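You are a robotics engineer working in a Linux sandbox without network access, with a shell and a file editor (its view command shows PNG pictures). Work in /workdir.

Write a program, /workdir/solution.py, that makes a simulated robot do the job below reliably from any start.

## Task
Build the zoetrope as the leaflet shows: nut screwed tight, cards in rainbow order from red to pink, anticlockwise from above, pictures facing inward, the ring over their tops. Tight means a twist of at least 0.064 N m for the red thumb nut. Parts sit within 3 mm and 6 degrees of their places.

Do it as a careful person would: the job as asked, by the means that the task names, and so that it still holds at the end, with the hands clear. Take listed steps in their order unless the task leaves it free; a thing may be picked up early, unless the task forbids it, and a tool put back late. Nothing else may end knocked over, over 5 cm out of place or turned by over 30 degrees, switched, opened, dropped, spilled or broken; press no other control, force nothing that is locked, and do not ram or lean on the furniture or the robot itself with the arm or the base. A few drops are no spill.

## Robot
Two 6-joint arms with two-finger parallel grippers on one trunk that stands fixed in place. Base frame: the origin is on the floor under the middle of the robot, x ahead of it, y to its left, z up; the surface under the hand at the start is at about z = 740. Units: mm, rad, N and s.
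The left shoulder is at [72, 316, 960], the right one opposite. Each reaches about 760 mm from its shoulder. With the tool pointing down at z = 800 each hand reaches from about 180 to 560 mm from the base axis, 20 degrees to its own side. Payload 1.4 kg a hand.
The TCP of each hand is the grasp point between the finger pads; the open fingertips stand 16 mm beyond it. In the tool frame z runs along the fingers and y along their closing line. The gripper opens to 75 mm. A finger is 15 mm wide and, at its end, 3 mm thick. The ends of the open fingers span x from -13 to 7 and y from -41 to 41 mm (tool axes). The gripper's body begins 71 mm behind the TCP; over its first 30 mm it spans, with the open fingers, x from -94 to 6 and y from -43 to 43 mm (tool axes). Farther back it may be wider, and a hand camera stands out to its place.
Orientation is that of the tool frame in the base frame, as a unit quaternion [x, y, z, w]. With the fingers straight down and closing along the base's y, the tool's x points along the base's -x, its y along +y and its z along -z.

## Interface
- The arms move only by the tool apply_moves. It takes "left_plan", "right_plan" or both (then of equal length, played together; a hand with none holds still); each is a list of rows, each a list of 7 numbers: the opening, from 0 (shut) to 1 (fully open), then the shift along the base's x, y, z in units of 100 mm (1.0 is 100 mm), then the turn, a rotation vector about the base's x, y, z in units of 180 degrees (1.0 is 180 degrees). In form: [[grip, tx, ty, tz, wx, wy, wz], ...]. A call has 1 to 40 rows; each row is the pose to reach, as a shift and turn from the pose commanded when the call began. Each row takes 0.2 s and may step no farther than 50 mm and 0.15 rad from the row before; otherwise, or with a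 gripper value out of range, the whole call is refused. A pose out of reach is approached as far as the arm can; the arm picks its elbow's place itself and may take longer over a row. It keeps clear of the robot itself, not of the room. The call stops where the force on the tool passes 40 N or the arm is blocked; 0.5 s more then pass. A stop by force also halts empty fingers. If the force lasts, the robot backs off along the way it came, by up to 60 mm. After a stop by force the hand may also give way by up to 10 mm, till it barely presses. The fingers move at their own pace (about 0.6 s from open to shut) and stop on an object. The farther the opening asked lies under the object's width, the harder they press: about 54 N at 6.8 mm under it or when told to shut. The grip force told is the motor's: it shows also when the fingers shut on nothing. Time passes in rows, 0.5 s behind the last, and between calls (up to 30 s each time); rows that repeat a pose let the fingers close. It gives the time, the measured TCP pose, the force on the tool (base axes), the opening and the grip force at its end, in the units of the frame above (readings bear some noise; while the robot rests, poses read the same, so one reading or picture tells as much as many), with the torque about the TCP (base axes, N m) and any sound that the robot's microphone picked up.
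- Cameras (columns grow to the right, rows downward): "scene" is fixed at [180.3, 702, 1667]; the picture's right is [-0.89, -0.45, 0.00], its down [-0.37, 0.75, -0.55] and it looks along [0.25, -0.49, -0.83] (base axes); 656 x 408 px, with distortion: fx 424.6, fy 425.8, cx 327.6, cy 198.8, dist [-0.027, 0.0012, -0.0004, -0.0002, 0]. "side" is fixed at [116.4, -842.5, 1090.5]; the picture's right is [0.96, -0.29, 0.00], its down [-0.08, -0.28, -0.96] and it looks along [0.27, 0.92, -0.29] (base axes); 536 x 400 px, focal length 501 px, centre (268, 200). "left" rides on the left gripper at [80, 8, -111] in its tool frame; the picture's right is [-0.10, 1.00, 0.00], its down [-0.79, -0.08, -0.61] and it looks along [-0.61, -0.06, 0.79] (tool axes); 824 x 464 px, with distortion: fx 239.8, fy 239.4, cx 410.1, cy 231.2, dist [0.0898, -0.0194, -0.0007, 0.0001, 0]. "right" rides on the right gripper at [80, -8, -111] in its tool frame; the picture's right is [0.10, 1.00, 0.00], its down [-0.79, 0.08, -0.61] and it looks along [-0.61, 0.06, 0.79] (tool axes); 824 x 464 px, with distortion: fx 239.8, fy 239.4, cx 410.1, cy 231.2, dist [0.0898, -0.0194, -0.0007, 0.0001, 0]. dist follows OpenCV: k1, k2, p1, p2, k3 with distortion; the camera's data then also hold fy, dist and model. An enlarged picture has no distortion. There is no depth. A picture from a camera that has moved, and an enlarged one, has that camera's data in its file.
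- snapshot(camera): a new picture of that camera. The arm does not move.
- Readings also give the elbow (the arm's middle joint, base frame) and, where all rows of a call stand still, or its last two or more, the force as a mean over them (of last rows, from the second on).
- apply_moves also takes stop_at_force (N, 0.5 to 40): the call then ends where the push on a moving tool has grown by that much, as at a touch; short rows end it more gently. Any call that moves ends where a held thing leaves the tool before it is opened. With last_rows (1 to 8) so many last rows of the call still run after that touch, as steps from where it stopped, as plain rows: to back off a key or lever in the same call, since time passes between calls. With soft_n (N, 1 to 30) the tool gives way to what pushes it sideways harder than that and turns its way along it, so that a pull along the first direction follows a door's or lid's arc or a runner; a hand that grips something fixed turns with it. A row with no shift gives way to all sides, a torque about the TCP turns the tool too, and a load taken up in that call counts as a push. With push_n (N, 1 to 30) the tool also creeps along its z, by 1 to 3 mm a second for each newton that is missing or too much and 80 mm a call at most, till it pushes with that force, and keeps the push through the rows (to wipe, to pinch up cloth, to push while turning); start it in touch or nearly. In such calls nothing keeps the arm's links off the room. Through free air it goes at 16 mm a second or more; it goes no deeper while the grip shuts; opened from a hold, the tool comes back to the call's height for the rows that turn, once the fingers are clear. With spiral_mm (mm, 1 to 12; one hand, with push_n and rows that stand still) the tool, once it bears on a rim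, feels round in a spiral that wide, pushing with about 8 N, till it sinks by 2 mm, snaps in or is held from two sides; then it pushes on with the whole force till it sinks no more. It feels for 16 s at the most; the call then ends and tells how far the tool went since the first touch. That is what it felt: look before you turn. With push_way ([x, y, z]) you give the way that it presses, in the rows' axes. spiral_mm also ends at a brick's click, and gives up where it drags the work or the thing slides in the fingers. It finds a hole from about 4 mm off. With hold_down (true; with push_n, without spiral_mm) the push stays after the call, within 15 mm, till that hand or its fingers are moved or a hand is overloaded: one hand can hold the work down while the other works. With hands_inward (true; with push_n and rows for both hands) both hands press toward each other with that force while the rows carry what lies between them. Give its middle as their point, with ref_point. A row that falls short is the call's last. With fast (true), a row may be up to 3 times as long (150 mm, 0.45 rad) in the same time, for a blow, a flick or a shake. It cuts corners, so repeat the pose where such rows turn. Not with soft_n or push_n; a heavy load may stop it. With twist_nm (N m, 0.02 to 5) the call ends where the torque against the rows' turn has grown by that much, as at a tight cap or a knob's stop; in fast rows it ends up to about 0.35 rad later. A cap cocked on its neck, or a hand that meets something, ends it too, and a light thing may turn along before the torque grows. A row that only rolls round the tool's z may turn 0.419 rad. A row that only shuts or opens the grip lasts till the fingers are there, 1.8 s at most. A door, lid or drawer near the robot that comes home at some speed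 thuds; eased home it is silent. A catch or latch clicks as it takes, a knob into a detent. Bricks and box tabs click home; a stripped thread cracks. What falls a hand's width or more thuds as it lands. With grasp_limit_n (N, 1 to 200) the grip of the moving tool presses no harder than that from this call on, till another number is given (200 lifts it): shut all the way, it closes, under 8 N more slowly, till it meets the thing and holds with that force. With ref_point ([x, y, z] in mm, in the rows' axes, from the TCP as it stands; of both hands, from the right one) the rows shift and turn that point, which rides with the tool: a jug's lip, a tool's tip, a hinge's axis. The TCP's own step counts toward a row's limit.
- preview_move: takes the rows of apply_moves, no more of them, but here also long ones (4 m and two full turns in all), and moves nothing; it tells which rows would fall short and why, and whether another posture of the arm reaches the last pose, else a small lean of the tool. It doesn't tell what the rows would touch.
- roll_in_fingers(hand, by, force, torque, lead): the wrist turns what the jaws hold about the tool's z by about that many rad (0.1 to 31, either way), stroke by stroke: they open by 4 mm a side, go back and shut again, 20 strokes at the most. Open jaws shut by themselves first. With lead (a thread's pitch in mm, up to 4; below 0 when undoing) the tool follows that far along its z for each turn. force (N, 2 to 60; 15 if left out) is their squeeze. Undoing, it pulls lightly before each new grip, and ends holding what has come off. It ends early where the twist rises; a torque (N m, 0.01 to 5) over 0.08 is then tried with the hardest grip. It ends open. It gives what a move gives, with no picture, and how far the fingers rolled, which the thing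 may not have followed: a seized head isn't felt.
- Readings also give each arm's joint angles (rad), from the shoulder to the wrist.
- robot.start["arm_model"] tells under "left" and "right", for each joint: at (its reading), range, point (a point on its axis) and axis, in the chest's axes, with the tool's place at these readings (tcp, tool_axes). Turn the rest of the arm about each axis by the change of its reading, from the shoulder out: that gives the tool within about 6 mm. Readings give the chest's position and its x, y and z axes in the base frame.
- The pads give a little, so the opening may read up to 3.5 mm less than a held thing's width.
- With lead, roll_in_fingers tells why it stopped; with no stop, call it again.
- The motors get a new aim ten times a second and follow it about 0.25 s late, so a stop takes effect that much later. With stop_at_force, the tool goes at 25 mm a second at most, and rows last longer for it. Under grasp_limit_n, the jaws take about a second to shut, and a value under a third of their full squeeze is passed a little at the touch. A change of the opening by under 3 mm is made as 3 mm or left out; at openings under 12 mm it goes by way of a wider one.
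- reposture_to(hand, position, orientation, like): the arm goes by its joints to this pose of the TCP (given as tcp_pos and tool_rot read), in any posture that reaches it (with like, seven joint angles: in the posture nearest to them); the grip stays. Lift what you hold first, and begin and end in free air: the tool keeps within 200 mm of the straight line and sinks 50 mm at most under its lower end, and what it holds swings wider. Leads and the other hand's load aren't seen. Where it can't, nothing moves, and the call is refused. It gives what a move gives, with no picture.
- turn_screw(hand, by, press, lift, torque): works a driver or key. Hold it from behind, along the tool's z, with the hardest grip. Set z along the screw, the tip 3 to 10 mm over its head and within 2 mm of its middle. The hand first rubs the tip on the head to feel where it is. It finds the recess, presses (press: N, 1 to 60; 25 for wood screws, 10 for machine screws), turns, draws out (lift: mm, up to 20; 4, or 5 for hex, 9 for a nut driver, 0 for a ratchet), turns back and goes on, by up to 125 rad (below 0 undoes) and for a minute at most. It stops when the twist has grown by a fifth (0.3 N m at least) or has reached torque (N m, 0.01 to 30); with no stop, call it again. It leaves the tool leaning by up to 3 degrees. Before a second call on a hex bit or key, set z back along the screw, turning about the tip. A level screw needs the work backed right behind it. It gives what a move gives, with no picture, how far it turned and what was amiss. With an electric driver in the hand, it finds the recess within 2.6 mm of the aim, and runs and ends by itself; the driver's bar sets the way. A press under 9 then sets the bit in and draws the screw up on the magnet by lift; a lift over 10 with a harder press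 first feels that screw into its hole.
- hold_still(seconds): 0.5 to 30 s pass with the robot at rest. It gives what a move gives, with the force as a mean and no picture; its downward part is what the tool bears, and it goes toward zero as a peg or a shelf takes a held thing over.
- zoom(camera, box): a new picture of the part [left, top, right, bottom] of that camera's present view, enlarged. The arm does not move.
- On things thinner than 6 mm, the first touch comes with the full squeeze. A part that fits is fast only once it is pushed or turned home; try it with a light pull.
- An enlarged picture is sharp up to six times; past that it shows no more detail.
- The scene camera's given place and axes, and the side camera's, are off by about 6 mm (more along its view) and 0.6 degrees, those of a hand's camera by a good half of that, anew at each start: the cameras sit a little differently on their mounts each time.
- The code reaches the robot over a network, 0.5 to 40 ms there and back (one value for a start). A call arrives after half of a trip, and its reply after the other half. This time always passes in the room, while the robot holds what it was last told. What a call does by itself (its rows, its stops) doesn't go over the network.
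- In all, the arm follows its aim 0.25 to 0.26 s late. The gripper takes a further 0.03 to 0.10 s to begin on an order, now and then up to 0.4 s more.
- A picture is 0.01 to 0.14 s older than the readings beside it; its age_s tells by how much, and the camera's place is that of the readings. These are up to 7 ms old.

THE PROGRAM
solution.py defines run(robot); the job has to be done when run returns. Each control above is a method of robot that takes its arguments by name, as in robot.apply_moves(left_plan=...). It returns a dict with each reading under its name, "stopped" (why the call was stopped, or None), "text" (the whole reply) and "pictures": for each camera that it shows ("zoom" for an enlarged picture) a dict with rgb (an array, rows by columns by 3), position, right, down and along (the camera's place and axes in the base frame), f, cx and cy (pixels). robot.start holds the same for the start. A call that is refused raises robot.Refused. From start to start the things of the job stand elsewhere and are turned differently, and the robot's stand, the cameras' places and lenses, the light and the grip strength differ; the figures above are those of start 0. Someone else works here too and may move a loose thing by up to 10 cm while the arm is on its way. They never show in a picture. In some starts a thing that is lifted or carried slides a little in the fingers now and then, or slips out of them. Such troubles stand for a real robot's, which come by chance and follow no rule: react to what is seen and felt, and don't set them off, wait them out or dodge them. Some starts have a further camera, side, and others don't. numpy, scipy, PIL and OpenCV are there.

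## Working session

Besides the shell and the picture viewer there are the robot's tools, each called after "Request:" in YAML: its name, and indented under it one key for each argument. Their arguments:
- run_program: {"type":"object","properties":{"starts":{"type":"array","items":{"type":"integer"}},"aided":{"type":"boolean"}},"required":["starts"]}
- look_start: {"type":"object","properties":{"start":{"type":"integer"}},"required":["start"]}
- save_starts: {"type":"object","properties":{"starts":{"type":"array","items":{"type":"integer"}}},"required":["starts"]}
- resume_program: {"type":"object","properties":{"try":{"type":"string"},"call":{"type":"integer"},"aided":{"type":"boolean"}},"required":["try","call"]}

Start 0 reads:
t: 0.0
left_tcp_pos: [176.7, 531.0, 963.0]
left_tool_rot: [-0.001, 1.0, 0.005, -0.001]
left_wrist_force: [-0.3, -1.1, -0.9]
left_ft_torque: [0.02, 0.02, 0.01]
left_opening: 75.1
left_grasp_force: 0.1
left_joint angles: [-0.958, 0.031, 0.0, 1.862, 1.241, 1.58, -0.956]
left_elbow: [75.9, 323.0, 1224.1]
right_tcp_pos: [271.5, 29.8, 963.4]
right_tool_rot: [-0.001, 1.0, 0.003, -0.001]
right_wrist_force: [0.6, 0.0, -0.4]
right_ft_torque: [0.0, 0.01, -0.04]
right_opening: 75.1
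right_grasp_force: 0.0
right_joint angles: [0.909, 0.581, 0.0, 1.14, 1.417, 1.566, 0.908]
right_elbow: [161.2, -170.0, 1180.9]
chest position: [-0.0, -0.1, 959.9]
chest axes: [[1.0, 0.0, 0.0], [0.0, 1.0, 0.0], [0.0, 0.0, 1.0]]
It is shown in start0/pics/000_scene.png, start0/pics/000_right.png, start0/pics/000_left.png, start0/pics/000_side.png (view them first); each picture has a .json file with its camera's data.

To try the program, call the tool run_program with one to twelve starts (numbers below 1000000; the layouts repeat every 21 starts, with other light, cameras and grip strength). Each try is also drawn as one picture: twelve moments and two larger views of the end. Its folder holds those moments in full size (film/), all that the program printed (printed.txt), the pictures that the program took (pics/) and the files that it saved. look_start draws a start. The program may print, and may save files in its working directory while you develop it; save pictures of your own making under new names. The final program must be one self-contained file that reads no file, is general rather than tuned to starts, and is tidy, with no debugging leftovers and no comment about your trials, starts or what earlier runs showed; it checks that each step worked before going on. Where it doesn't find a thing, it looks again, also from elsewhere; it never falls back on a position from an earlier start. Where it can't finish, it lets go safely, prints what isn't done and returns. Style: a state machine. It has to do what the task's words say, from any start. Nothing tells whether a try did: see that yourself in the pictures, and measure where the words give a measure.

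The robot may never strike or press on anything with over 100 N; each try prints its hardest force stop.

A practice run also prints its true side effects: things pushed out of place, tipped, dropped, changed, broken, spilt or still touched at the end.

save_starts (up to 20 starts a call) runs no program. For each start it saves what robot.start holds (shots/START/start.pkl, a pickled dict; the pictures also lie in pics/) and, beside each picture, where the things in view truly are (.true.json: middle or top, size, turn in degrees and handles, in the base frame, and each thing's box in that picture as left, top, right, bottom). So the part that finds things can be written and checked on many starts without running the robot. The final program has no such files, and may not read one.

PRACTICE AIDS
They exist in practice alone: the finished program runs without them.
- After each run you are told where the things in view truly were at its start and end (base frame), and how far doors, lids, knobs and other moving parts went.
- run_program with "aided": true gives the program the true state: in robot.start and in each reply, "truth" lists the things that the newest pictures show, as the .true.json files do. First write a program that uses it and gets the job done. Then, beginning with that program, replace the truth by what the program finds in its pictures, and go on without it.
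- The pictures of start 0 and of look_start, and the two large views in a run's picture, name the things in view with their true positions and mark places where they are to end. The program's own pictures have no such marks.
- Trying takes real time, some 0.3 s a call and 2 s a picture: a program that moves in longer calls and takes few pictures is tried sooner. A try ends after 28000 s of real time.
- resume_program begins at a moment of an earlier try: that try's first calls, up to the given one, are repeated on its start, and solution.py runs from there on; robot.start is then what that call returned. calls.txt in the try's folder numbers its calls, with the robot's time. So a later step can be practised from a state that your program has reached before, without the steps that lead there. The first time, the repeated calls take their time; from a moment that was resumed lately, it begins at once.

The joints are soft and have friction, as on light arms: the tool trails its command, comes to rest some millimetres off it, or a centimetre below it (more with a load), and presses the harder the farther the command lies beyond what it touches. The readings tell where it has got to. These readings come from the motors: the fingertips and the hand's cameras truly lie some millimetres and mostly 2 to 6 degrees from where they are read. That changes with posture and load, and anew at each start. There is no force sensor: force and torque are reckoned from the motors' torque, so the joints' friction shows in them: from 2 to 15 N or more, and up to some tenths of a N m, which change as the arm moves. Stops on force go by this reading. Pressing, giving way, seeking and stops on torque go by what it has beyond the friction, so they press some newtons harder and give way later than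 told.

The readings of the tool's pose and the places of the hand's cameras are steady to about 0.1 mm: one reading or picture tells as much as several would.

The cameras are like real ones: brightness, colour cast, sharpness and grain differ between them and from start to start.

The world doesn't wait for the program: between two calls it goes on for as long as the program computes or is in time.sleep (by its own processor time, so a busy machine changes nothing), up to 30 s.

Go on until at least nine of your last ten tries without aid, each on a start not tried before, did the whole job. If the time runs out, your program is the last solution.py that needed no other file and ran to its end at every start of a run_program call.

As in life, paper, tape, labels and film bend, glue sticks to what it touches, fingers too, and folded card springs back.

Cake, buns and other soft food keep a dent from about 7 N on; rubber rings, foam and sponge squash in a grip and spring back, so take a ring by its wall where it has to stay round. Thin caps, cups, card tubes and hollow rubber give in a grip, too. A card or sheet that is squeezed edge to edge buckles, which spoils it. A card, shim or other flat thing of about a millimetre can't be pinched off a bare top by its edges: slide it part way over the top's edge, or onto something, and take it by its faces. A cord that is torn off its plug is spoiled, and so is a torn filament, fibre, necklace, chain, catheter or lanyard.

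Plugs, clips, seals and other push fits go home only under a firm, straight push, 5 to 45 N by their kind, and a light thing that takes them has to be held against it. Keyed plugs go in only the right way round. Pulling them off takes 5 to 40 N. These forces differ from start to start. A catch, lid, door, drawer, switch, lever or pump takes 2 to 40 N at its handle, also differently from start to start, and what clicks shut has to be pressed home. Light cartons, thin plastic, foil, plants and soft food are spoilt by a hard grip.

```bash
cd /workdir; ls -laR . | head -50; cat start0/pics/*.json; nproc; free -g; python3 -c "import cv2, scipy, numpy, sys; print(cv2.__version__, scipy.__version__, numpy.__version__, sys.version)"
```

```text
.:
total 16
drwxr-xr-x  4 agent agent 4096 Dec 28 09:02 .
drwxr-xr-x 22 root  root  4096 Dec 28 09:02 ..
drwxr-xr-x  2 agent agent 4096 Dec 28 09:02 pics
drwxr-xr-x  3 agent agent 4096 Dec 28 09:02 start0

./pics:
total 8
drwxr-xr-x 2 agent agent 4096 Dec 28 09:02 .
drwxr-xr-x 4 agent agent 4096 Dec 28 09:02 ..

./start0:
total 12
drwxr-xr-x 3 agent agent 4096 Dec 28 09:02 .
drwxr-xr-x 4 agent agent 4096 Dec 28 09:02 ..
drwxr-xr-x 2 agent agent 4096 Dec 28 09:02 pics

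./start0/pics:
total 1624
drwxr-xr-x 2 agent agent   4096 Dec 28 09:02 .
drwxr-xr-x 3 agent agent   4096 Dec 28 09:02 ..
-rw-r--r-- 1 agent agent    275 Jan  1  1970 000_left.json
-rw-r--r-- 1 agent agent 434972 Jan  1  1970 000_left.png
-rw-r--r-- 1 agent agent    274 Jan  1  1970 000_right.json
-rw-r--r-- 1 agent agent 494474 Jan  1  1970 000_right.png
-rw-r--r-- 1 agent agent    276 Jan  1  1970 000_scene.json
-rw-r--r-- 1 agent agent 375761 Jan  1  1970 000_scene.png
-rw-r--r-- 1 agent agent    197 Jan  1  1970 000_side.json
-rw-r--r-- 1 agent agent 324772 Jan  1  1970 000_side.png
{"position": [96.5, 537.7, 1073.4], "right": [0.0951, 0.9954, 0.0122], "down": [0.7875, -0.0827, 0.6107], "along": [0.6089, -0.0485, -0.7917], "f": 239.8, "cx": 410.1, "cy": 231.2, "fy": 239.4, "dist": [0.0898, -0.0194, -0.0007, 0.0001, 0], "model": "radial", "age_s": 0.031}{"position": [191.1, 21.1, 1073.9], "right": [-0.0998, 0.9949, 0.0075], "down": [0.7869, 0.0742, 0.6127], "along": [0.6091, 0.0671, -0.7903], "f": 239.8, "cx": 410.1, "cy": 231.2, "fy": 239.4, "dist": [0.0898, -0.0194, -0.0007, 0.0001, 0], "model": "radial", "age_s": 0.026}{"position": [180.3, 702.0, 1667.0], "right": [-0.8944, -0.4473, 0.0], "down": [-0.3727, 0.7453, -0.5528], "along": [0.2472, -0.4944, -0.8333], "f": 424.6, "cx": 327.6, "cy": 198.8, "fy": 425.8, "dist": [-0.027, 0.0012, -0.0004, -0.0002, 0], "model": "radial", "age_s": 0.087}{"position": [116.4, -842.5, 1090.5], "right": [0.9578, -0.2873, 0.0], "down": [-0.0847, -0.2824, -0.9556], "along": [0.2745, 0.9153, -0.2948], "f": 501.4, "cx": 268.0, "cy": 200.0, "age_s": 0.103}2
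               total        used        free      shared  buff/cache   available
Mem:               3           0           3           0           0           3
Swap:              0           0           0
4.12.0 1.16.1 2.3.5 3.13.15 (main, Aug  5 2026, 12:25:43) [GCC 15.3.0]
```

View /workdir/start0/pics/000_scene.png

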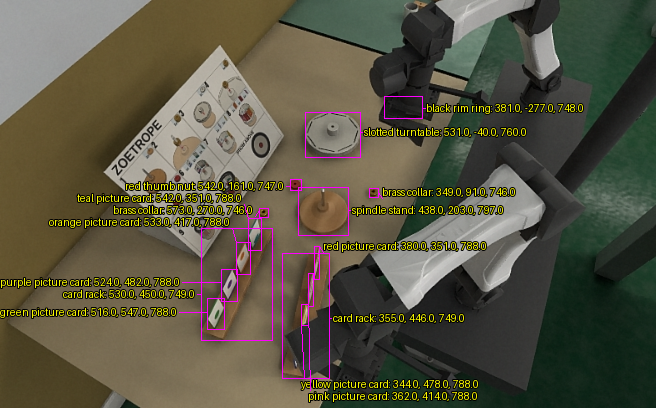

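View /workdir/start0/pics/000_right.png

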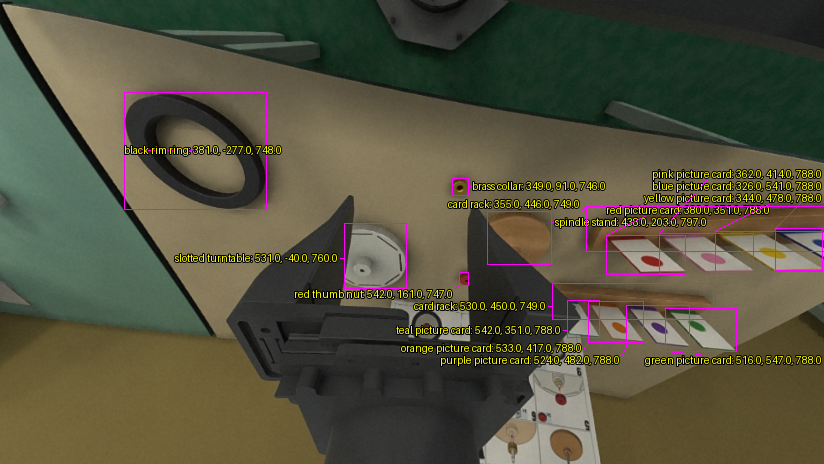

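View /workdir/start0/pics/000_left.png

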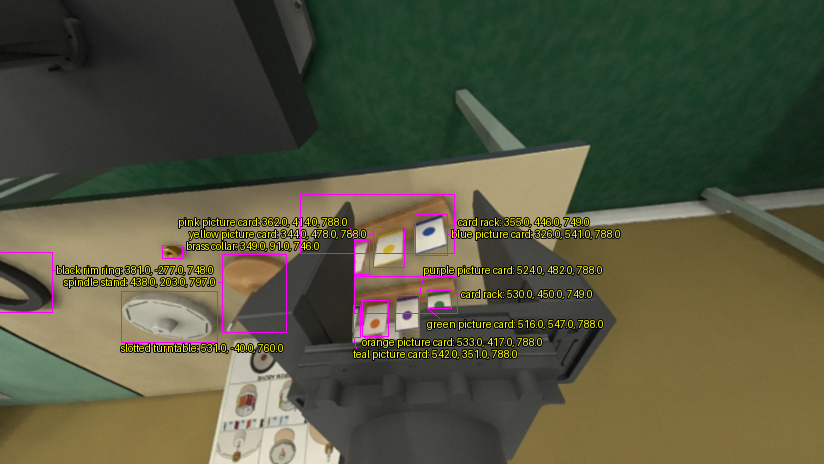

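View /workdir/start0/pics/000_side.png

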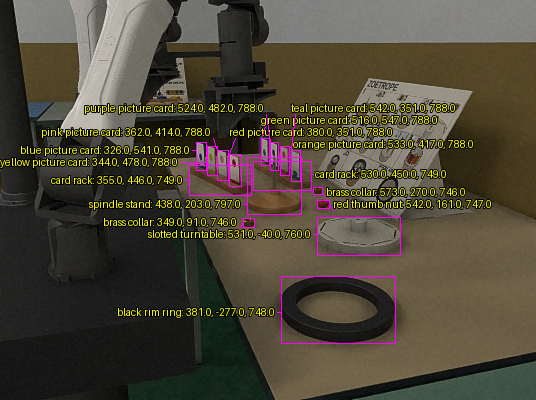

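Request:
save_starts:
  starts: [0,1,2,3,4,5,6,7,8,9,10,11,12,13,14,15,16,17,18,19]

```text
shots/0: start.pkl, pics/000_scene.true.json, pics/000_right.true.json, pics/000_left.true.json, pics/000_side.true.json
shots/1: start.pkl, pics/000_scene.true.json, pics/000_right.true.json, pics/000_left.true.json, pics/000_side.true.json
shots/2: start.pkl, pics/000_scene.true.json, pics/000_right.true.json, pics/000_left.true.json, pics/000_side.true.json
shots/3: start.pkl, pics/000_scene.true.json, pics/000_right.true.json, pics/000_left.true.json, pics/000_side.true.json
shots/4: start.pkl, pics/000_scene.true.json, pics/000_right.true.json, pics/000_left.true.json, pics/000_side.true.json
shots/5: start.pkl, pics/000_scene.true.json, pics/000_right.true.json, pics/000_left.true.json, pics/000_side.true.json
shots/6: start.pkl, pics/000_scene.true.json, pics/000_right.true.json, pics/000_left.true.json, pics/000_side.true.json
shots/7: start.pkl, pics/000_scene.true.json, pics/000_right.true.json, pics/000_left.true.json, pics/000_side.true.json
shots/8: start.pkl, pics/000_scene.true.json, pics/000_right.true.json, pics/000_left.true.json, pics/000_side.true.json
shots/9: start.pkl, pics/000_scene.true.json, pics/000_right.true.json, pics/000_left.true.json, pics/000_side.true.json
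shots/10: start.pkl, pics/000_scene.true.json, pics/000_right.true.json, pics/000_left.true.json, pics/000_side.true.json
shots/11: start.pkl, pics/000_scene.true.json, pics/000_right.true.json, pics/000_left.true.json, pics/000_side.true.json
shots/12: start.pkl, pics/000_scene.true.json, pics/000_right.true.json, pics/000_left.true.json, pics/000_side.true.json
shots/13: start.pkl, pics/000_scene.true.json, pics/000_right.true.json, pics/000_left.true.json, pics/000_side.true.json
shots/14: start.pkl, pics/000_scene.true.json, pics/000_right.true.json, pics/000_left.true.json, pics/000_side.true.json
shots/15: start.pkl, pics/000_scene.true.json, pics/000_right.true.json, pics/000_left.true.json, pics/000_side.true.json
shots/16: start.pkl, pics/000_scene.true.json, pics/000_right.true.json, pics/000_left.true.json, pics/000_side.true.json
shots/17: start.pkl, pics/000_scene.true.json, pics/000_right.true.json, pics/000_left.true.json, pics/000_side.true.json
shots/18: start.pkl, pics/000_scene.true.json, pics/000_right.true.json, pics/000_left.true.json, pics/000_side.true.json
shots/19: start.pkl, pics/000_scene.true.json, pics/000_right.true.json, pics/000_left.true.json, pics/000_side.true.json
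```

```bash
cd /workdir; cat > solution.py <<'EOF'
def run(robot):
    print(robot.start.keys())
    print(robot.start["text"])
    print(robot.start["arm_model"])
    print([m for m in dir(robot) if not m.startswith('_')])
    r = robot.zoom(camera="scene", box=[100,40,290,260])
    print(r["text"])
    robot.zoom(camera="scene", box=[130,90,240,200])
    robot.zoom(camera="scene", box=[170,50,280,160])
    robot.zoom(camera="scene", box=[130,150,240,260])
    robot.zoom(camera="scene", box=[180,110,290,220])
    robot.zoom(camera="side", box=[320,70,480,225])
    robot.zoom(camera="scene", box=[280,100,390,240])
    robot.zoom(camera="right", box=[330,170,560,320])
EOF
```

```text
(no output)
```

Request:
run_program:
  starts: [0]
  aided: true

```text
start 0: the program ran to its end; ended at 0 s after 8 calls; force stops 0; side effects: none; picture: runs/002_start0/film.png
truly, at the start (base frame, mm): spindle stand middle [438.0, 203.0, 797.0], turned 95.0 degrees; brass collar middle [349.0, 91.0, 746.0], turned 175.0 degrees; brass collar middle [573.0, 270.0, 746.0], turned 45.0 degrees; slotted turntable middle [531.0, -40.0, 760.0], turned -79.0 degrees; red picture card middle [380.0, 351.0, 788.0], turned 106.0 degrees; orange picture card middle [533.0, 417.0, 788.0], turned 98.0 degrees; yellow picture card middle [344.0, 478.0, 788.0], turned 106.0 degrees; green picture card middle [516.0, 547.0, 788.0], turned 98.0 degrees; teal picture card middle [542.0, 351.0, 788.0], turned 98.0 degrees; blue picture card middle [326.0, 541.0, 788.0], turned 106.0 degrees; purple picture card middle [524.0, 482.0, 788.0], turned 98.0 degrees; pink picture card middle [362.0, 414.0, 788.0], turned 106.0 degrees; black rim ring middle [381.0, -277.0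, 748.0], turned 42.0 degrees; red thumb nut middle [542.0, 161.0, 747.0], turned 49.0 degrees; card rack middle [355.0, 446.0, 749.0], turned -74.0 degrees; card rack middle [530.0, 450.0, 749.0], turned -82.0 degrees
truly, at the end (base frame, mm): spindle stand middle [438.0, 203.0, 797.0], turned 95.0 degrees; brass collar middle [349.0, 91.0, 746.0], turned 175.0 degrees; brass collar middle [573.0, 270.0, 746.0], turned 45.0 degrees; slotted turntable middle [531.0, -40.0, 760.0], turned -79.0 degrees; red picture card middle [380.0, 351.0, 788.0], turned 106.0 degrees; orange picture card middle [533.0, 417.0, 788.0], turned 98.0 degrees; yellow picture card middle [344.0, 478.0, 788.0], turned 106.0 degrees; green picture card middle [516.0, 547.0, 788.0], turned 98.0 degrees; teal picture card middle [542.0, 351.0, 788.0], turned 98.0 degrees; blue picture card middle [326.0, 541.0, 788.0], turned 106.0 degrees; purple picture card middle [524.0, 482.0, 788.0], turned 98.0 degrees; pink picture card middle [362.0, 414.0, 788.0], turned 106.0 degrees; black rim ring middle [381.0, -277.0, 748.0], turned 42.0 degrees; red thumb nut middle [542.0, 161.0, 747.0], turned 49.0 degrees; card rack middle [355.0, 446.0, 749.0], turned -74.0 degrees; card rack middle [530.0, 450.0, 749.0], turned -82.0 degrees
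'left_joint angles', 'left_elbow', 'right_tcp_pos', 'right_tool_rot', 'right_wrist_force', 'right_ft_torque', 'right_opening', 'right_grasp_force', 'right_joint angles', 'right_elbow', 'chest position', 'chest axes', 'truth', 'pictures', 'arm_model'])
t: 0.0
left_tcp_pos: [176.7, 531.0, 963.0]
left_tool_rot: [-0.001, 1.0, 0.005, -0.001]
left_wrist_force: [-0.3, -1.1, -0.9]
left_ft_torque: [0.02, 0.02, 0.01]
left_opening: 75.1
left_grasp_force: 0.1
left_joint angles: [-0.958, 0.031, 0.0, 1.862, 1.241, 1.58, -0.956]
left_elbow: [75.9, 323.0, 1224.1]
right_tcp_pos: [271.5, 29.8, 963.4]
right_tool_rot: [-0.001, 1.0, 0.003, -0.001]
right_wrist_force: [0.6, 0.0, -0.4]
right_ft_torque: [0.0, 0.01, -0.04]
right_opening: 75.1
right_grasp_force: 0.0
right_joint angles: [0.909, 0.581, 0.0, 1.14, 1.417, 1.566, 0.908]
right_elbow: [161.2, -170.0, 1180.9]
chest position: [-0.0, -0.1, 959.9]
chest axes: [[1.0, 0.0, 0.0], [0.0, 1.0, 0.0], [0.0, 0.0, 1.0]]
{'left': {'at': [-0.95836, 0.03142, 0.0, 1.86192, 1.24006, 1.57882, -0.95644], 'range': [[-2.58309, 3.01942], [-1.53589, 2.05949], [0.0, 0.0], [0.03491, 3.05433], [-1.53589, 1.53589], [0.03491, 3.10669], [-2.05949, 2.05949]], 'point': [[60.0, 300.0, -40.9], [71.5, 316.4, 0.0], [71.5, 316.4, 0.0], [76.3, 323.1, 263.9], [220.8, 528.8, 243.1], [243.8, 561.7, 169.4], [221.0, 529.7, 133.8]], 'axis': [[0.0, 0.0, -1.0], [-0.8183, 0.5749, 0.0], [0.0, 0.0, 0.0], [-0.8183, 0.5749, 0.0], [-0.8183, 0.5749, 0.0], [0.5748, 0.8182, 0.008], [0.002, -0.0112, 0.9999]], 'slides': [False, False, False, False, False, False, False], 'tcp': [176.8, 531.1, 2.9], 'tool_axes': [[-1.0, -0.0019, 0.002], [-0.0019, 0.9999, 0.0112], [-0.002, 0.0112, -0.9999]]}, 'right': {'at': [0.90949, 0.58119, 0.0, 1.13883, 1.41703, 1.56573, 0.90775], 'range': [[-2.58309, 3.01942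], [-1.53589, 2.05949], [0.0, 0.0], [0.03491, 3.05433], [-1.53589, 1.53589], [0.03491, 3.10669], [-2.05949, 2.05949]], 'point': [[60.0, -300.0, -40.9], [72.3, -284.2, 0.0], [72.3, -284.2, 0.0], [161.3, -169.8, 220.7], [315.5, 28.4, 243.6], [340.0, 59.8, 169.8], [315.7, 28.9, 134.3]], 'axis': [[0.0, 0.0, 1.0], [-0.7892, 0.6141, 0.0], [0.0, 0.0, 0.0], [-0.7892, 0.6141, 0.0], [-0.7892, 0.6141, 0.0], [-0.6141, -0.7892, -0.0045], [-0.0013, 0.0067, -1.0]], 'slides': [False, False, False, False, False, False, False], 'tcp': [271.5, 29.7, 3.3], 'tool_axes': [[-1.0, -0.0017, 0.0013], [-0.0017, 1.0, 0.0067], [-0.0013, 0.0067, -1.0]]}}
['Refused', 'start']
1.86 times; it has an f, cx and cy of its own
```

```bash
cd /workdir; ls -R runs | head -60; cat runs/002_start0/calls.txt; cat shots/0/pics/000_scene.true.json; head -c 600 runs/002_start0/printed.txt
```

```text
runs:
002_start0

runs/002_start0:
calls.txt
film
film.png
pics
printed.txt
solution.py

runs/002_start0/film:
00_0s.png
01_0s.png
02_0s.png
03_0s.png
04_0s.png
05_0s.png
06_0s.png
07_0s.png
08_0s.png
09_0s.png
10_0s.png
11_0s.png

runs/002_start0/pics:
000_left.json
000_left.png
000_right.json
000_right.png
000_scene.json
000_scene.png
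000_side.json
000_side.png
001_zoom.json
001_zoom.png
002_zoom.json
002_zoom.png
003_zoom.json
003_zoom.png
004_zoom.json
004_zoom.png
005_zoom.json
005_zoom.png
006_zoom.json
006_zoom.png
007_zoom.json
007_zoom.png
008_zoom.json
008_zoom.png
1 0.1 s zoom
2 0.1 s zoom
3 0.2 s zoom
4 0.2 s zoom
5 0.2 s zoom
6 0.3 s zoom
7 0.3 s zoom
8 0.4 s zoom
{"time_s": 0.0, "things": [{"name": "spindle stand", "centre": [438.0, 203.0, 797.0], "size": [124.0, 124.0, 115.0], "yaw": 95.0, "tilt": 0, "foot_top_z": [740.0, 855.0], "box": [298, 187, 348, 235]}, {"name": "brass collar", "centre": [349.0, 91.0, 746.0], "size": [22.0, 21.0, 12.0], "yaw": 175.0, "tilt": 0, "foot_top_z": [740.0, 752.0], "box": [369, 188, 378, 197]}, {"name": "brass collar", "centre": [573.0, 270.0, 746.0], "size": [22.0, 21.0, 12.0], "yaw": 45.0, "tilt": 0, "foot_top_z": [740.0, 752.0], "box": [259, 208, 268, 217]}, {"name": "slotted turntable", "centre": [531.0, -40.0, 760.0], "size": [154.0, 154.0, 40.0], "yaw": -79.0, "tilt": 0, "foot_top_z": [740.0, 780.0], "box": [305, 112, 360, 157]}, {"name": "red picture card", "centre": [380.0, 351.0, 788.0], "size": [46.0, 3.0, 85.0], "yaw": 106.0, "tilt": 2, "foot_top_z": [745.0, 830.0], "box": [314, 246, 319, 279]}, {"name": "orange picture card", "centre": [533.0, 417.0, 788.0], "size": [46.0, 3.0, 85.0], "yaw": 98.0, "tilt": 2, "foot_top_z": [745.0, 830.0], "box": [236, 242, 250, 274]}, {"name": "yellow picture card", "centre": [344.0, 478.0, 788.0], "size": [46.0, 3.0, 85.0], "yaw": 106.0, "tilt": 2, "foot_top_z": [745.0, 830.0], "box": [301, 304, 308, 325]}, {"name": "green picture card", "centre": [516.0, 547.0, 788.0], "size": [46.0, 3.0, 85.0], "yaw": 98.0, "tilt": 2, "foot_top_z": [745.0, 830.0], "box": [207, 298, 224, 329]}, {"name": "teal picture card", "centre":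 [542.0, 351.0, 788.0], "size": [46.0, 3.0, 85.0], "yaw": 98.0, "tilt": 2, "foot_top_z": [745.0, 830.0], "box": [248, 218, 261, 250]}, {"name": "blue picture card", "centre": [326.0, 541.0, 788.0], "size": [46.0, 3.0, 85.0], "yaw": 106.0, "tilt": 2, "foot_top_z": [745.0, 830.0]}, {"name": "purple picture card", "centre": [524.0, 482.0, 788.0], "size": [46.0, 3.0, 85.0], "yaw": 98.0, "tilt": 2, "foot_top_z": [745.0, 830.0], "box": [221, 269, 237, 301]}, {"name": "pink picture card", "centre": [362.0, 414.0, 788.0], "size": [46.0, 3.0, 85.0], "yaw": 106.0, "tilt": 2, "foot_top_z": [745.0, 830.0], "box": [308, 273, 313, 306]}, {"name": "black rim ring", "centre": [381.0, -277.0, 748.0], "size": [159.0, 159.0, 16.0], "yaw": 42.0, "tilt": 0, "foot_top_z": [740.0, 756.0], "box": [384, 96, 422, 118]}, {"name": "red thumb nut", "centre": [542.0, 161.0, 747.0], "size": [28.0, 28.0, 14.0], "yaw": 49.0, "tilt": 0, "foot_top_z": [740.0, 754.0], "box": [290, 179, 301, 190]}, {"name": "card rack", "centre": [355.0, 446.0, 749.0], "size": [270.0, 50.0, 18.0], "yaw": -74.0, "tilt": 0, "foot_top_z": [740.0, 758.0], "box": [282, 253, 329, 378]}, {"name": "card rack", "centre": [530.0, 450.0, 749.0], "size": [270.0, 50.0, 18.0], "yaw": -82.0, "tilt": 0, "foot_top_z": [740.0, 758.0], "box": [201, 228, 272, 340]}]}dict_keys(['stopped', 'text', 't', 'left_tcp_pos', 'left_tool_rot', 'left_wrist_force', 'left_ft_torque', 'left_opening', 'left_grasp_force', 'left_joint angles', 'left_elbow', 'right_tcp_pos', 'right_tool_rot', 'right_wrist_force', 'right_ft_torque', 'right_opening', 'right_grasp_force', 'right_joint angles', 'right_elbow', 'chest position', 'chest axes', 'truth', 'pictures', 'arm_model'])
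t: 0.0
left_tcp_pos: [176.7, 531.0, 963.0]
left_tool_rot: [-0.001, 1.0, 0.005, -0.001]
left_wrist_force: [-0.3, -1.1, -0.9]
left_ft_torque: [0.02, 0.02, 0.01]
left_opening: 75.1
left_grasp_force: 0.1
left_j
```

View /workdir/runs/002_start0/film.png

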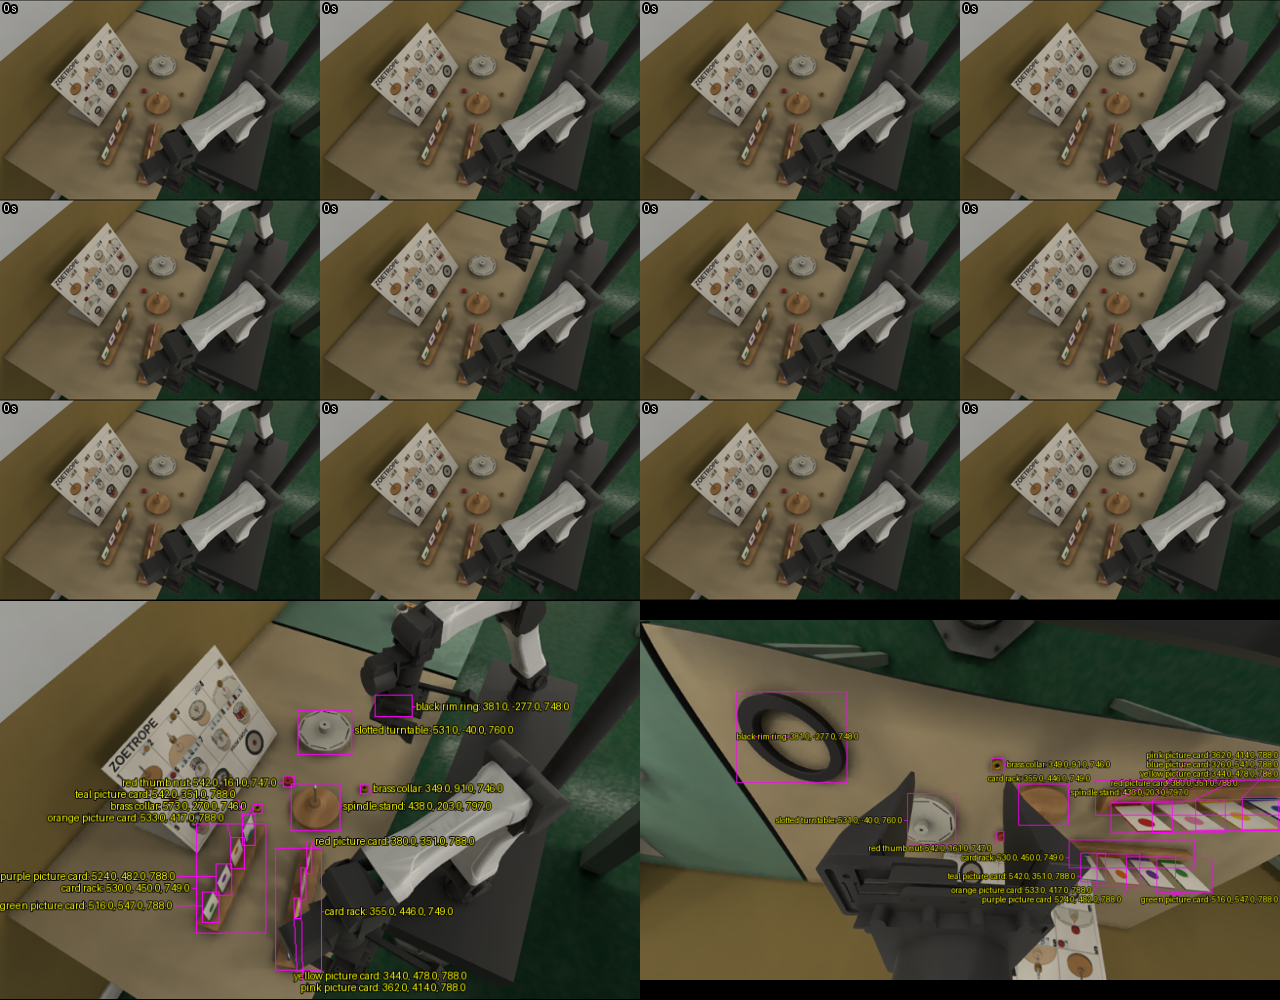

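View /workdir/runs/002_start0/pics/001_zoom.png

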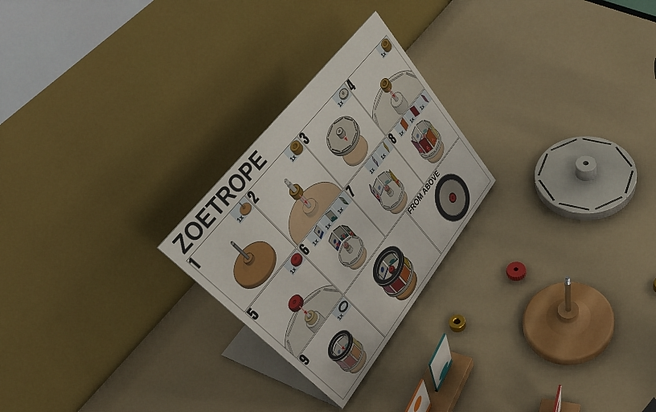

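View /workdir/runs/002_start0/pics/006_zoom.png

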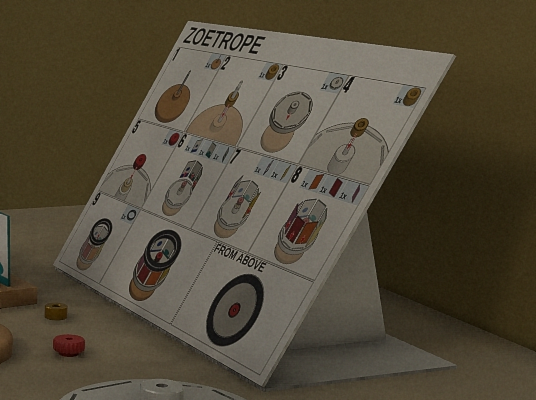

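View /workdir/runs/002_start0/pics/007_zoom.png

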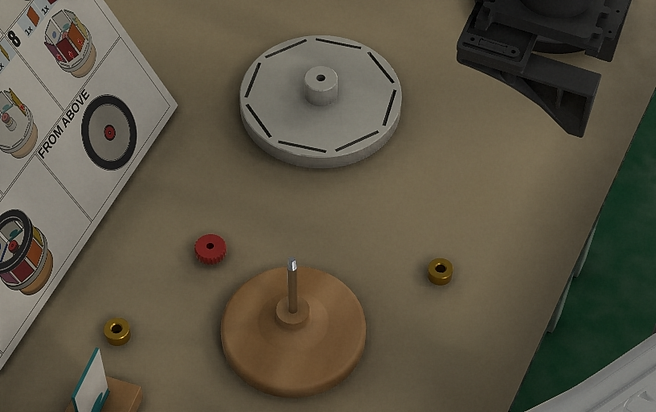

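```bash
cd /workdir; for i in runs/002_start0/pics/00[1-8]*.json; do cat $i; echo; done; python3 -c "
from PIL import Image;import glob
for f in sorted(glob.glob('runs/002_start0/pics/*zoom.png')): print(f,Image.open(f).size)"
```

```text
{"position": [180.3, 702.0, 1667.0], "right": [-0.8944, -0.4473, 0.0], "down": [-0.3727, 0.7453, -0.5528], "along": [0.2472, -0.4944, -0.8333], "f": 788.6, "cx": 576.5, "cy": 297.1, "age_s": 0.091}
{"position": [180.3, 702.0, 1667.0], "right": [-0.8944, -0.4473, 0.0], "down": [-0.3727, 0.7453, -0.5528], "along": [0.2472, -0.4944, -0.8333], "f": 1581.5, "cx": 861.9, "cy": 406.8, "age_s": 0.074}
{"position": [180.3, 702.0, 1667.0], "right": [-0.8944, -0.4473, 0.0], "down": [-0.3727, 0.7453, -0.5528], "along": [0.2472, -0.4944, -0.8333], "f": 1580.3, "cx": 711.6, "cy": 555.6, "age_s": 0.124}
{"position": [180.3, 702.0, 1667.0], "right": [-0.8944, -0.4473, 0.0], "down": [-0.3727, 0.7453, -0.5528], "along": [0.2472, -0.4944, -0.8333], "f": 1582.7, "cx": 861.9, "cy": 182.3, "age_s": 0.097}
{"position": [180.3, 702.0, 1667.0], "right": [-0.8944, -0.4473, 0.0], "down": [-0.3727, 0.7453, -0.5528], "along": [0.2472, -0.4944, -0.8333], "f": 1587.4, "cx": 675.3, "cy": 332.2, "age_s": 0.07}
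{"position": [116.4, -842.5, 1090.5], "right": [0.9578, -0.2873, 0.0], "down": [-0.0847, -0.2824, -0.9556], "along": [0.2745, 0.9153, -0.2948], "f": 1294.0, "cx": -72.6, "cy": 335.5, "age_s": 0.07}
{"position": [180.3, 702.0, 1667.0], "right": [-0.8944, -0.4473, 0.0], "down": [-0.3727, 0.7453, -0.5528], "along": [0.2472, -0.4944, -0.8333], "f": 1249.8, "cx": 306.1, "cy": 290.4, "age_s": 0.104}
{"position": [191.0, 21.1, 1073.9], "right": [-0.1, 0.9949, 0.0078], "down": [0.7868, 0.0742, 0.6127], "along": [0.6091, 0.0674, -0.7903], "f": 742.2, "cx": 309.5, "cy": 188.0, "age_s": 0.025}
runs/002_start0/pics/001_zoom.png (656, 412)
runs/002_start0/pics/002_zoom.png (656, 412)
runs/002_start0/pics/003_zoom.png (656, 412)
runs/002_start0/pics/004_zoom.png (656, 412)
runs/002_start0/pics/005_zoom.png (656, 412)
runs/002_start0/pics/006_zoom.png (536, 400)
runs/002_start0/pics/007_zoom.png (656, 412)
runs/002_start0/pics/008_zoom.png (824, 460)
```

```bash
cd /workdir; cat > solution.py <<'EOF'
import pickle
def run(robot):
    out=[]
    for y in range(40,262,60):
        for x in range(100,290,95):
            r=robot.zoom(camera="scene", box=[x,y,x+109,y+68])
            out.append(r["pictures"]["zoom"])
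    for y in range(70,225,55):
        for x in range(320,480,80):
            r=robot.zoom(camera="side", box=[x,y,x+89,y+66])
            out.append(r["pictures"]["zoom"])
    print(r["text"]); print(r.keys()); print(r["pictures"]["zoom"].keys())
    pickle.dump(out,open("zooms.pkl","wb"))
EOF
python3 - <<'EOF'
import pickle,json,glob
for s in range(20):
    T={}
    for f in glob.glob(f'/workdir/shots/{s}/pics/*.true.json'):
        for t in json.load(open(f))['things']:
            T[(t['name'],tuple(t['centre']))]=t
    st=pickle.load(open(f'/workdir/shots/{s}/start.pkl','rb'))
    print(s,list(st['pictures'].keys()),st['left_tcp_pos'],st['right_tcp_pos'],st['chest position'],st['pictures']['scene']['position'])
    print('   ',' | '.join(f"{k[0].split()[0] if 'picture' in k[0] else k[0].split()[-1]} {int(k[1][0])},{int(k[1][1])},{int(k[1][2])} y{int(t['yaw'])}" for k,t in sorted(T.items(),key=lambda a:('picture' in a[0][0],a[0][0]))))
EOF
```

```text
0 ['scene', 'right', 'left', 'side'] [176.7, 531.0, 963.0] [271.5, 29.8, 963.4] [-0.0, -0.1, 959.9] [ 180.3  702.  1667. ]
    ring 381,-277,748 y42 | collar 349,91,746 y175 | collar 573,270,746 y45 | rack 355,446,749 y-74 | rack 530,450,749 y-82 | nut 542,161,747 y49 | turntable 531,-40,760 y-79 | stand 438,203,797 y95 | blue 326,541,788 y106 | green 516,547,788 y98 | orange 533,417,788 y98 | pink 362,414,788 y106 | purple 524,482,788 y98 | red 380,351,788 y106 | teal 542,351,788 y98 | yellow 344,478,788 y106
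1 ['scene', 'right', 'left', 'side'] [322.7, 228.4, 963.0] [272.1, -20.6, 963.1] [-0.1, 0.0, 960.0] [ 234.8  825.7 1459.5]
    ring 420,-278,748 y-87 | collar 624,-33,746 y-93 | collar 414,134,746 y-162 | rack 373,324,749 y-105 | rack 552,339,749 y-61 | nut 335,28,747 y-167 | turntable 481,-64,760 y-73 | stand 552,119,797 y177 | blue 397,420,788 y75 | green 503,426,788 y119 | orange 566,310,788 y119 | pink 364,292,788 y75 | purple 535,368,788 y119 | red 347,228,788 y75 | teal 598,252,788 y119 | yellow 380,356,788 y75
2 ['scene', 'right', 'left', 'side'] [215.0, 505.0, 1024.5] [272.0, -22.5, 963.2] [-0.1, 0.1, 960.1] [ 510.5  637.8 1681.4]
    ring 397,-369,748 y84 | collar 462,300,746 y103 | collar 326,187,746 y147 | rack 307,367,749 y-84 | nut 384,130,747 y161 | turntable 517,-122,760 y-99 | stand 543,139,797 y-139 | blue 294,465,788 y96 | green 576,493,788 y94 | orange 585,361,788 y94 | pink 309,334,788 y96 | purple 581,427,788 y94 | red 316,268,788 y96 | teal 590,296,788 y94 | yellow 302,400,788 y96
3 ['scene', 'right', 'left', 'side'] [244.1, 481.5, 1008.2] [322.3, -87.5, 963.2] [0.1, -0.0, 960.0] [ 725.5  777.9 1455.7]
    ring 516,-404,748 y-66 | collar 683,13,746 y-36 | collar 658,218,746 y-36 | rack 338,330,749 y-90 | rack 460,305,749 y-90 | nut 560,218,747 y-175 | turntable 470,-177,760 y-84 | stand 525,26,797 y99 | blue 337,429,788 y90 | green 460,404,788 y90 | orange 459,272,788 y90 | pink 336,297,788 y90 | purple 459,338,788 y90 | red 336,231,788 y90 | teal 458,206,788 y90 | yellow 337,363,788 y90
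4 ['scene', 'right', 'left', 'side'] [366.8, 262.8, 963.2] [285.0, -423.7, 959.5] [0.0, -0.1, 960.0] [ 711.9 1058.7 1740.7]
    ring 445,-344,748 y65 | collar 412,-41,746 y136 | collar 380,177,746 y-74 | rack 415,352,749 y-94 | rack 597,332,749 y-91 | nut 515,-67,747 y57 | turntable 650,-125,760 y-89 | stand 499,79,797 y-165 | blue 421,450,788 y86 | green 598,431,788 y89 | orange 595,299,788 y89 | pink 411,319,788 y86 | purple 597,365,788 y89 | red 406,253,788 y86 | teal 594,233,788 y89 | yellow 416,385,788 y86
5 ['scene', 'right', 'left', 'side'] [310.6, 323.2, 1017.2] [272.7, -16.3, 963.2] [-0.0, 0.0, 960.0] [ 109.   920.5 1416.9]
    ring 433,-308,748 y-108 | collar 350,-11,746 y118 | collar 667,42,746 y88 | rack 393,428,749 y-88 | rack 522,439,749 y-95 | nut 366,-69,747 y-59 | turntable 565,-75,760 y-90 | stand 450,196,797 y158 | blue 388,527,788 y92 | green 530,538,788 y85 | orange 517,407,788 y85 | pink 393,395,788 y92 | purple 524,472,788 y85 | red 396,329,788 y92 | teal 511,341,788 y85 | yellow 391,461,788 y92
6 ['scene', 'right', 'left', 'side'] [224.2, 497.4, 994.5] [268.7, -52.4, 998.7] [0.1, -0.0, 960.0] [ 261.7  703.7 1697.5]
    ring 475,-351,748 y4 | collar 383,201,746 y81 | collar 676,-275,746 y158 | rack 435,409,749 y-72 | rack 560,356,749 y-86 | nut 415,77,747 y-90 | turntable 559,-115,760 y-89 | stand 521,53,797 y-99 | blue 404,503,788 y108 | green 551,455,788 y94 | orange 561,323,788 y94 | pink 444,377,788 y108 | purple 556,389,788 y94 | red 464,314,788 y108 | teal 566,258,788 y94 | yellow 424,440,788 y108
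7 ['scene', 'right', 'left', 'side'] [220.0, 618.2, 963.4] [308.4, -373.8, 959.1] [0.0, 0.1, 960.0] [ 407.9  939.2 1531.8]
    ring 473,-270,748 y90 | collar 460,301,746 y131 | collar 632,-70,746 y-106 | rack 416,483,749 y-95 | rack 566,494,749 y-62 | nut 520,38,747 y53 | turntable 673,116,760 y-173 | stand 496,147,797 y-180 | blue 424,582,788 y85 | green 519,581,788 y118 | orange 580,464,788 y118 | pink 412,450,788 y85 | purple 549,522,788 y118 | red 405,385,788 y85 | teal 610,405,788 y118 | yellow 418,516,788 y85
8 ['scene', 'right', 'left', 'side'] [344.6, 315.0, 962.8] [270.3, -43.7, 963.1] [-0.1, -0.1, 959.9] [ 795.6  543.3 1678.5]
    ring 468,-329,748 y59 | collar 656,23,746 y-11 | collar 359,-103,746 y-33 | rack 380,346,749 y-85 | rack 574,355,749 y-66 | nut 452,236,747 y98 | turntable 477,-68,760 y-93 | stand 489,120,797 y77 | blue 370,445,788 y95 | green 533,445,788 y114 | orange 586,324,788 y114 | pink 381,313,788 y95 | purple 559,385,788 y114 | red 386,248,788 y95 | teal 612,264,788 y114 | yellow 376,379,788 y95
9 ['scene', 'right', 'left', 'side'] [322.7, 226.5, 1015.1] [280.7, -431.2, 1003.1] [-0.1, 0.1, 959.9] [ 712.1  561.3 1644.7]
    ring 470,-358,748 y-93 | collar 363,47,746 y-36 | collar 537,-49,746 y-118 | rack 407,327,749 y-91 | rack 567,334,749 y-66 | nut 363,-156,747 y-171 | turntable 546,-172,760 y-104 | stand 465,68,797 y-94 | blue 407,426,788 y89 | green 525,424,788 y114 | orange 578,303,788 y114 | pink 404,294,788 y89 | purple 552,364,788 y114 | red 403,228,788 y89 | teal 605,243,788 y114 | yellow 406,360,788 y89
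10 ['scene', 'right', 'left', 'side'] [221.8, 502.7, 963.0] [288.5, -414.6, 959.1] [0.0, 0.1, 959.9] [ 276.3  590.4 1705.9]
    ring 481,-353,748 y-174 | collar 599,-22,746 y-78 | collar 655,-5,746 y172 | rack 381,343,749 y-94 | rack 570,372,749 y-93 | nut 474,0,747 y-106 | turntable 459,-118,760 y-92 | stand 520,128,797 y21 | blue 387,442,788 y86 | green 573,471,788 y87 | orange 567,339,788 y87 | pink 377,311,788 y86 | purple 570,405,788 y87 | red 371,245,788 y86 | teal 565,273,788 y87 | yellow 382,376,788 y86
11 ['scene', 'right', 'left', 'side'] [201.4, 511.8, 1025.3] [299.9, -393.7, 961.8] [-0.1, -0.2, 960.0] [ 282.2 -709.8 1559.4]
    ring 510,-320,748 y-170 | collar 530,41,746 y34 | collar 585,222,746 y-10 | rack 457,394,749 y-88 | nut 743,-104,747 y170 | turntable 709,27,760 y-10 | stand 472,174,797 y-88 | blue 451,493,788 y92 | green 651,366,788 y111 | orange 699,243,788 y111 | pink 457,361,788 y92 | purple 675,305,788 y111 | red 460,295,788 y92 | teal 722,181,788 y111 | yellow 454,427,788 y92
12 ['scene', 'right', 'left', 'side'] [226.0, 501.8, 1004.3] [267.1, -58.3, 998.6] [-0.1, -0.0, 960.2] [ 657.2  548.8 1727.6]
    ring 389,-375,748 y153 | collar 629,-25,746 y27 | collar 388,151,746 y166 | rack 397,378,749 y-72 | nut 491,112,747 y169 | turntable 444,-164,760 y-178 | stand 612,108,797 y161 | blue 364,471,788 y108 | green 582,460,788 y81 | orange 563,329,788 y81 | pink 406,346,788 y108 | purple 572,395,788 y81 | red 427,283,788 y108 | teal 553,264,788 y81 | yellow 385,409,788 y108
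13 ['scene', 'right', 'left', 'side'] [239.4, 491.7, 1002.5] [266.8, -62.1, 962.8] [0.1, -0.2, 960.1] [ 268.3 -691.8 1498.4]
    ring 572,-348,748 y84 | collar 366,165,746 y66 | collar 466,46,746 y-96 | rack 460,317,749 y-94 | rack 566,393,749 y-102 | nut 395,284,747 y-91 | turntable 544,-148,760 y-75 | stand 593,76,797 y111 | blue 467,416,788 y86 | green 585,490,788 y78 | orange 557,361,788 y78 | pink 456,284,788 y86 | purple 571,425,788 y78 | red 451,218,788 y86 | teal 543,296,788 y78 | yellow 461,350,788 y86
14 ['scene', 'right', 'left', 'side'] [210.3, 514.9, 963.2] [270.6, -45.2, 986.9] [-0.1, 0.1, 960.0] [  466.3 -1094.2  1583.1]
    ring 405,-312,748 y107 | collar 592,48,746 y-102 | collar 639,63,746 y158 | rack 401,401,749 y-90 | rack 538,410,749 y-58 | nut 415,92,747 y-68 | turntable 619,-161,760 y19 | stand 530,170,797 y-14 | blue 401,500,788 y90 | green 485,493,788 y122 | orange 554,381,788 y122 | pink 400,368,788 y90 | purple 520,437,788 y122 | red 399,302,788 y90 | teal 589,325,788 y122 | yellow 400,434,788 y90
15 ['scene', 'right', 'left', 'side'] [179.5, 529.2, 1020.0] [272.3, -14.2, 963.3] [0.1, -0.1, 960.1] [ 366.2 1039.2 1388.5]
    ring 402,-157,748 y-84 | collar 640,282,746 y-98 | collar 418,60,746 y67 | rack 440,506,749 y-92 | nut 412,319,747 y-14 | turntable 631,-108,760 y16 | stand 507,196,797 y-151 | blue 441,605,788 y88 | green 550,556,788 y80 | orange 526,426,788 y80 | pink 437,473,788 y88 | purple 538,491,788 y80 | red 435,407,788 y88 | teal 514,362,788 y80 | yellow 439,539,788 y88
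16 ['scene', 'right', 'left', 'side'] [321.9, 230.2, 962.9] [269.2, -51.4, 962.9] [-0.0, 0.0, 960.0] [ 148.7  816.  1432.6]
    ring 400,-284,748 y-94 | collar 382,84,746 y-60 | collar 542,53,746 y-35 | rack 378,300,749 y-89 | rack 537,408,749 y-93 | nut 508,-6,747 y162 | turntable 582,-124,760 y-91 | stand 506,155,797 y-86 | blue 375,398,788 y91 | green 540,507,788 y87 | orange 534,376,788 y87 | pink 378,267,788 y91 | purple 537,442,788 y87 | red 379,201,788 y91 | teal 531,310,788 y87 | yellow 376,332,788 y91
17 ['scene', 'right', 'left', 'side'] [202.2, 515.7, 964.3] [270.2, -39.8, 963.0] [-0.2, 0.1, 959.8] [  -9.7 1018.5 1829.8]
    ring 536,-299,748 y36 | collar 447,-5,746 y65 | collar 649,140,746 y12 | rack 441,482,749 y-83 | nut 385,22,747 y-151 | turntable 614,-61,760 y-90 | stand 518,119,797 y-153 | blue 428,580,788 y97 | green 608,552,788 y116 | orange 665,433,788 y116 | pink 443,449,788 y97 | purple 636,492,788 y116 | red 451,383,788 y97 | teal 693,373,788 y116 | yellow 436,514,788 y97
18 ['scene', 'right', 'left', 'side'] [230.3, 607.5, 960.9] [271.2, -24.4, 963.4] [0.0, -0.0, 960.0] [ 335.1  765.1 1639.9]
    ring 548,-216,748 y-55 | collar 528,110,746 y-109 | collar 403,158,746 y50 | rack 448,422,749 y-108 | rack 560,436,749 y-92 | nut 474,-38,747 y-82 | turntable 668,12,760 y-76 | stand 677,281,797 y172 | blue 477,517,788 y72 | green 562,535,788 y88 | orange 558,403,788 y88 | pink 437,391,788 y72 | purple 560,469,788 y88 | red 417,328,788 y72 | teal 556,337,788 y88 | yellow 457,454,788 y72
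19 ['scene', 'right', 'left', 'side'] [310.0, 246.4, 999.0] [271.0, -40.4, 999.4] [-0.0, 0.1, 960.1] [  71.3  757.5 1373.9]
    ring 380,-342,748 y-73 | collar 367,19,746 y50 | collar 381,-100,746 y145 | rack 323,303,749 y-97 | rack 478,339,749 y-66 | nut 389,-210,747 y-17 | turntable 540,-134,760 y8 | stand 511,108,797 y98 | blue 333,402,788 y83 | green 437,429,788 y114 | orange 490,308,788 y114 | pink 318,270,788 y83 | purple 463,368,788 y114 | red 310,205,788 y83 | teal 516,247,788 y114 | yellow 326,336,788 y83
```

Request:
run_program:
  starts: [0]

```text
start 0: the program ran to its end; ended at 1 s after 14 calls; force stops 0; side effects: none; picture: runs/003_start0/film.png
truly, at the start (base frame, mm): spindle stand middle [438.0, 203.0, 797.0], turned 95.0 degrees; brass collar middle [349.0, 91.0, 746.0], turned 175.0 degrees; brass collar middle [573.0, 270.0, 746.0], turned 45.0 degrees; slotted turntable middle [531.0, -40.0, 760.0], turned -79.0 degrees; red picture card middle [380.0, 351.0, 788.0], turned 106.0 degrees; orange picture card middle [533.0, 417.0, 788.0], turned 98.0 degrees; yellow picture card middle [344.0, 478.0, 788.0], turned 106.0 degrees; green picture card middle [516.0, 547.0, 788.0], turned 98.0 degrees; teal picture card middle [542.0, 351.0, 788.0], turned 98.0 degrees; blue picture card middle [326.0, 541.0, 788.0], turned 106.0 degrees; purple picture card middle [524.0, 482.0, 788.0], turned 98.0 degrees; pink picture card middle [362.0, 414.0, 788.0], turned 106.0 degrees; black rim ring middle [381.0, -277.0, 748.0], turned 42.0 degrees; red thumb nut middle [542.0, 161.0, 747.0], turned 49.0 degrees; card rack middle [355.0, 446.0, 749.0], turned -74.0 degrees; card rack middle [530.0, 450.0, 749.0],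 turned -82.0 degrees
truly, at the end (base frame, mm): spindle stand middle [438.0, 203.0, 797.0], turned 95.0 degrees; brass collar middle [349.0, 91.0, 746.0], turned 175.0 degrees; brass collar middle [573.0, 270.0, 746.0], turned 45.0 degrees; slotted turntable middle [531.0, -40.0, 760.0], turned -79.0 degrees; red picture card middle [380.0, 351.0, 788.0], turned 106.0 degrees; orange picture card middle [533.0, 417.0, 788.0], turned 98.0 degrees; yellow picture card middle [344.0, 478.0, 788.0], turned 106.0 degrees; green picture card middle [516.0, 547.0, 788.0], turned 98.0 degrees; teal picture card middle [542.0, 351.0, 788.0], turned 98.0 degrees; blue picture card middle [326.0, 541.0, 788.0], turned 106.0 degrees; purple picture card middle [524.0, 482.0, 788.0], turned 98.0 degrees; pink picture card middle [362.0, 414.0, 788.0], turned 106.0 degrees; black rim ring middle [381.0, -277.0, 748.0], turned 42.0 degrees; red thumb nut middle [542.0, 161.0, 747.0], turned 49.0 degrees; card rack middle [355.0, 446.0, 749.0], turned -74.0 degrees; card rack middle [530.0, 450.0, 749.0], turned -82.0 degrees
6.02 times; it has an f, cx and cy of its own
dict_keys(['stopped', 'text', '6.02 times; it has an f, cx and cy of its own', 'pictures'])
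dict_keys(['position', 'right', 'down', 'along', 'f', 'cx', 'cy', 'age_s', 'rgb'])
```

```bash
cd /workdir; mkdir -p tmp; cat > tmp/rect.py <<'EOF'
import pickle,numpy as np,cv2
Z=pickle.load(open('runs/003_start0/zooms.pkl','rb'))
# corners of leaflet in the zoom 001 picture (f788.6, cx576.5, cy297.1)
def norm(p,f,cx,cy): return [(p[0]-cx)/f,(p[1]-cy)/f]
src=np.float32([norm(p,788.6,576.5,297.1) for p in [(157,248),(376,12),(494,181),(343,408)]])
W,H=1500,1250
dst=np.float32([(0,0),(W,0),(W,H),(0,H)])
Hm=cv2.getPerspectiveTransform(src,dst)
out=np.zeros((H,W,3),np.uint8)
for z in Z[:8]:
    K=np.array([[z['f'],0,z['cx']],[0,z['f'],z['cy']],[0,0,1]])
    M=Hm@np.linalg.inv(K)
    w=cv2.warpPerspective(z['rgb'],M,(W,H),flags=cv2.INTER_CUBIC)
    m=cv2.warpPerspective(np.ones(z['rgb'].shape[:2],np.uint8)*255,M,(W,H))
    m=cv2.erode(m,np.ones((7,7)))>250
    out[m]=w[m]
out=np.clip(out*1.6,0,255).astype(np.uint8)
cv2.imwrite('tmp/leaf.png',out[...,::-1])
EOF
python3 tmp/rect.py
```

```text
(no output)
```

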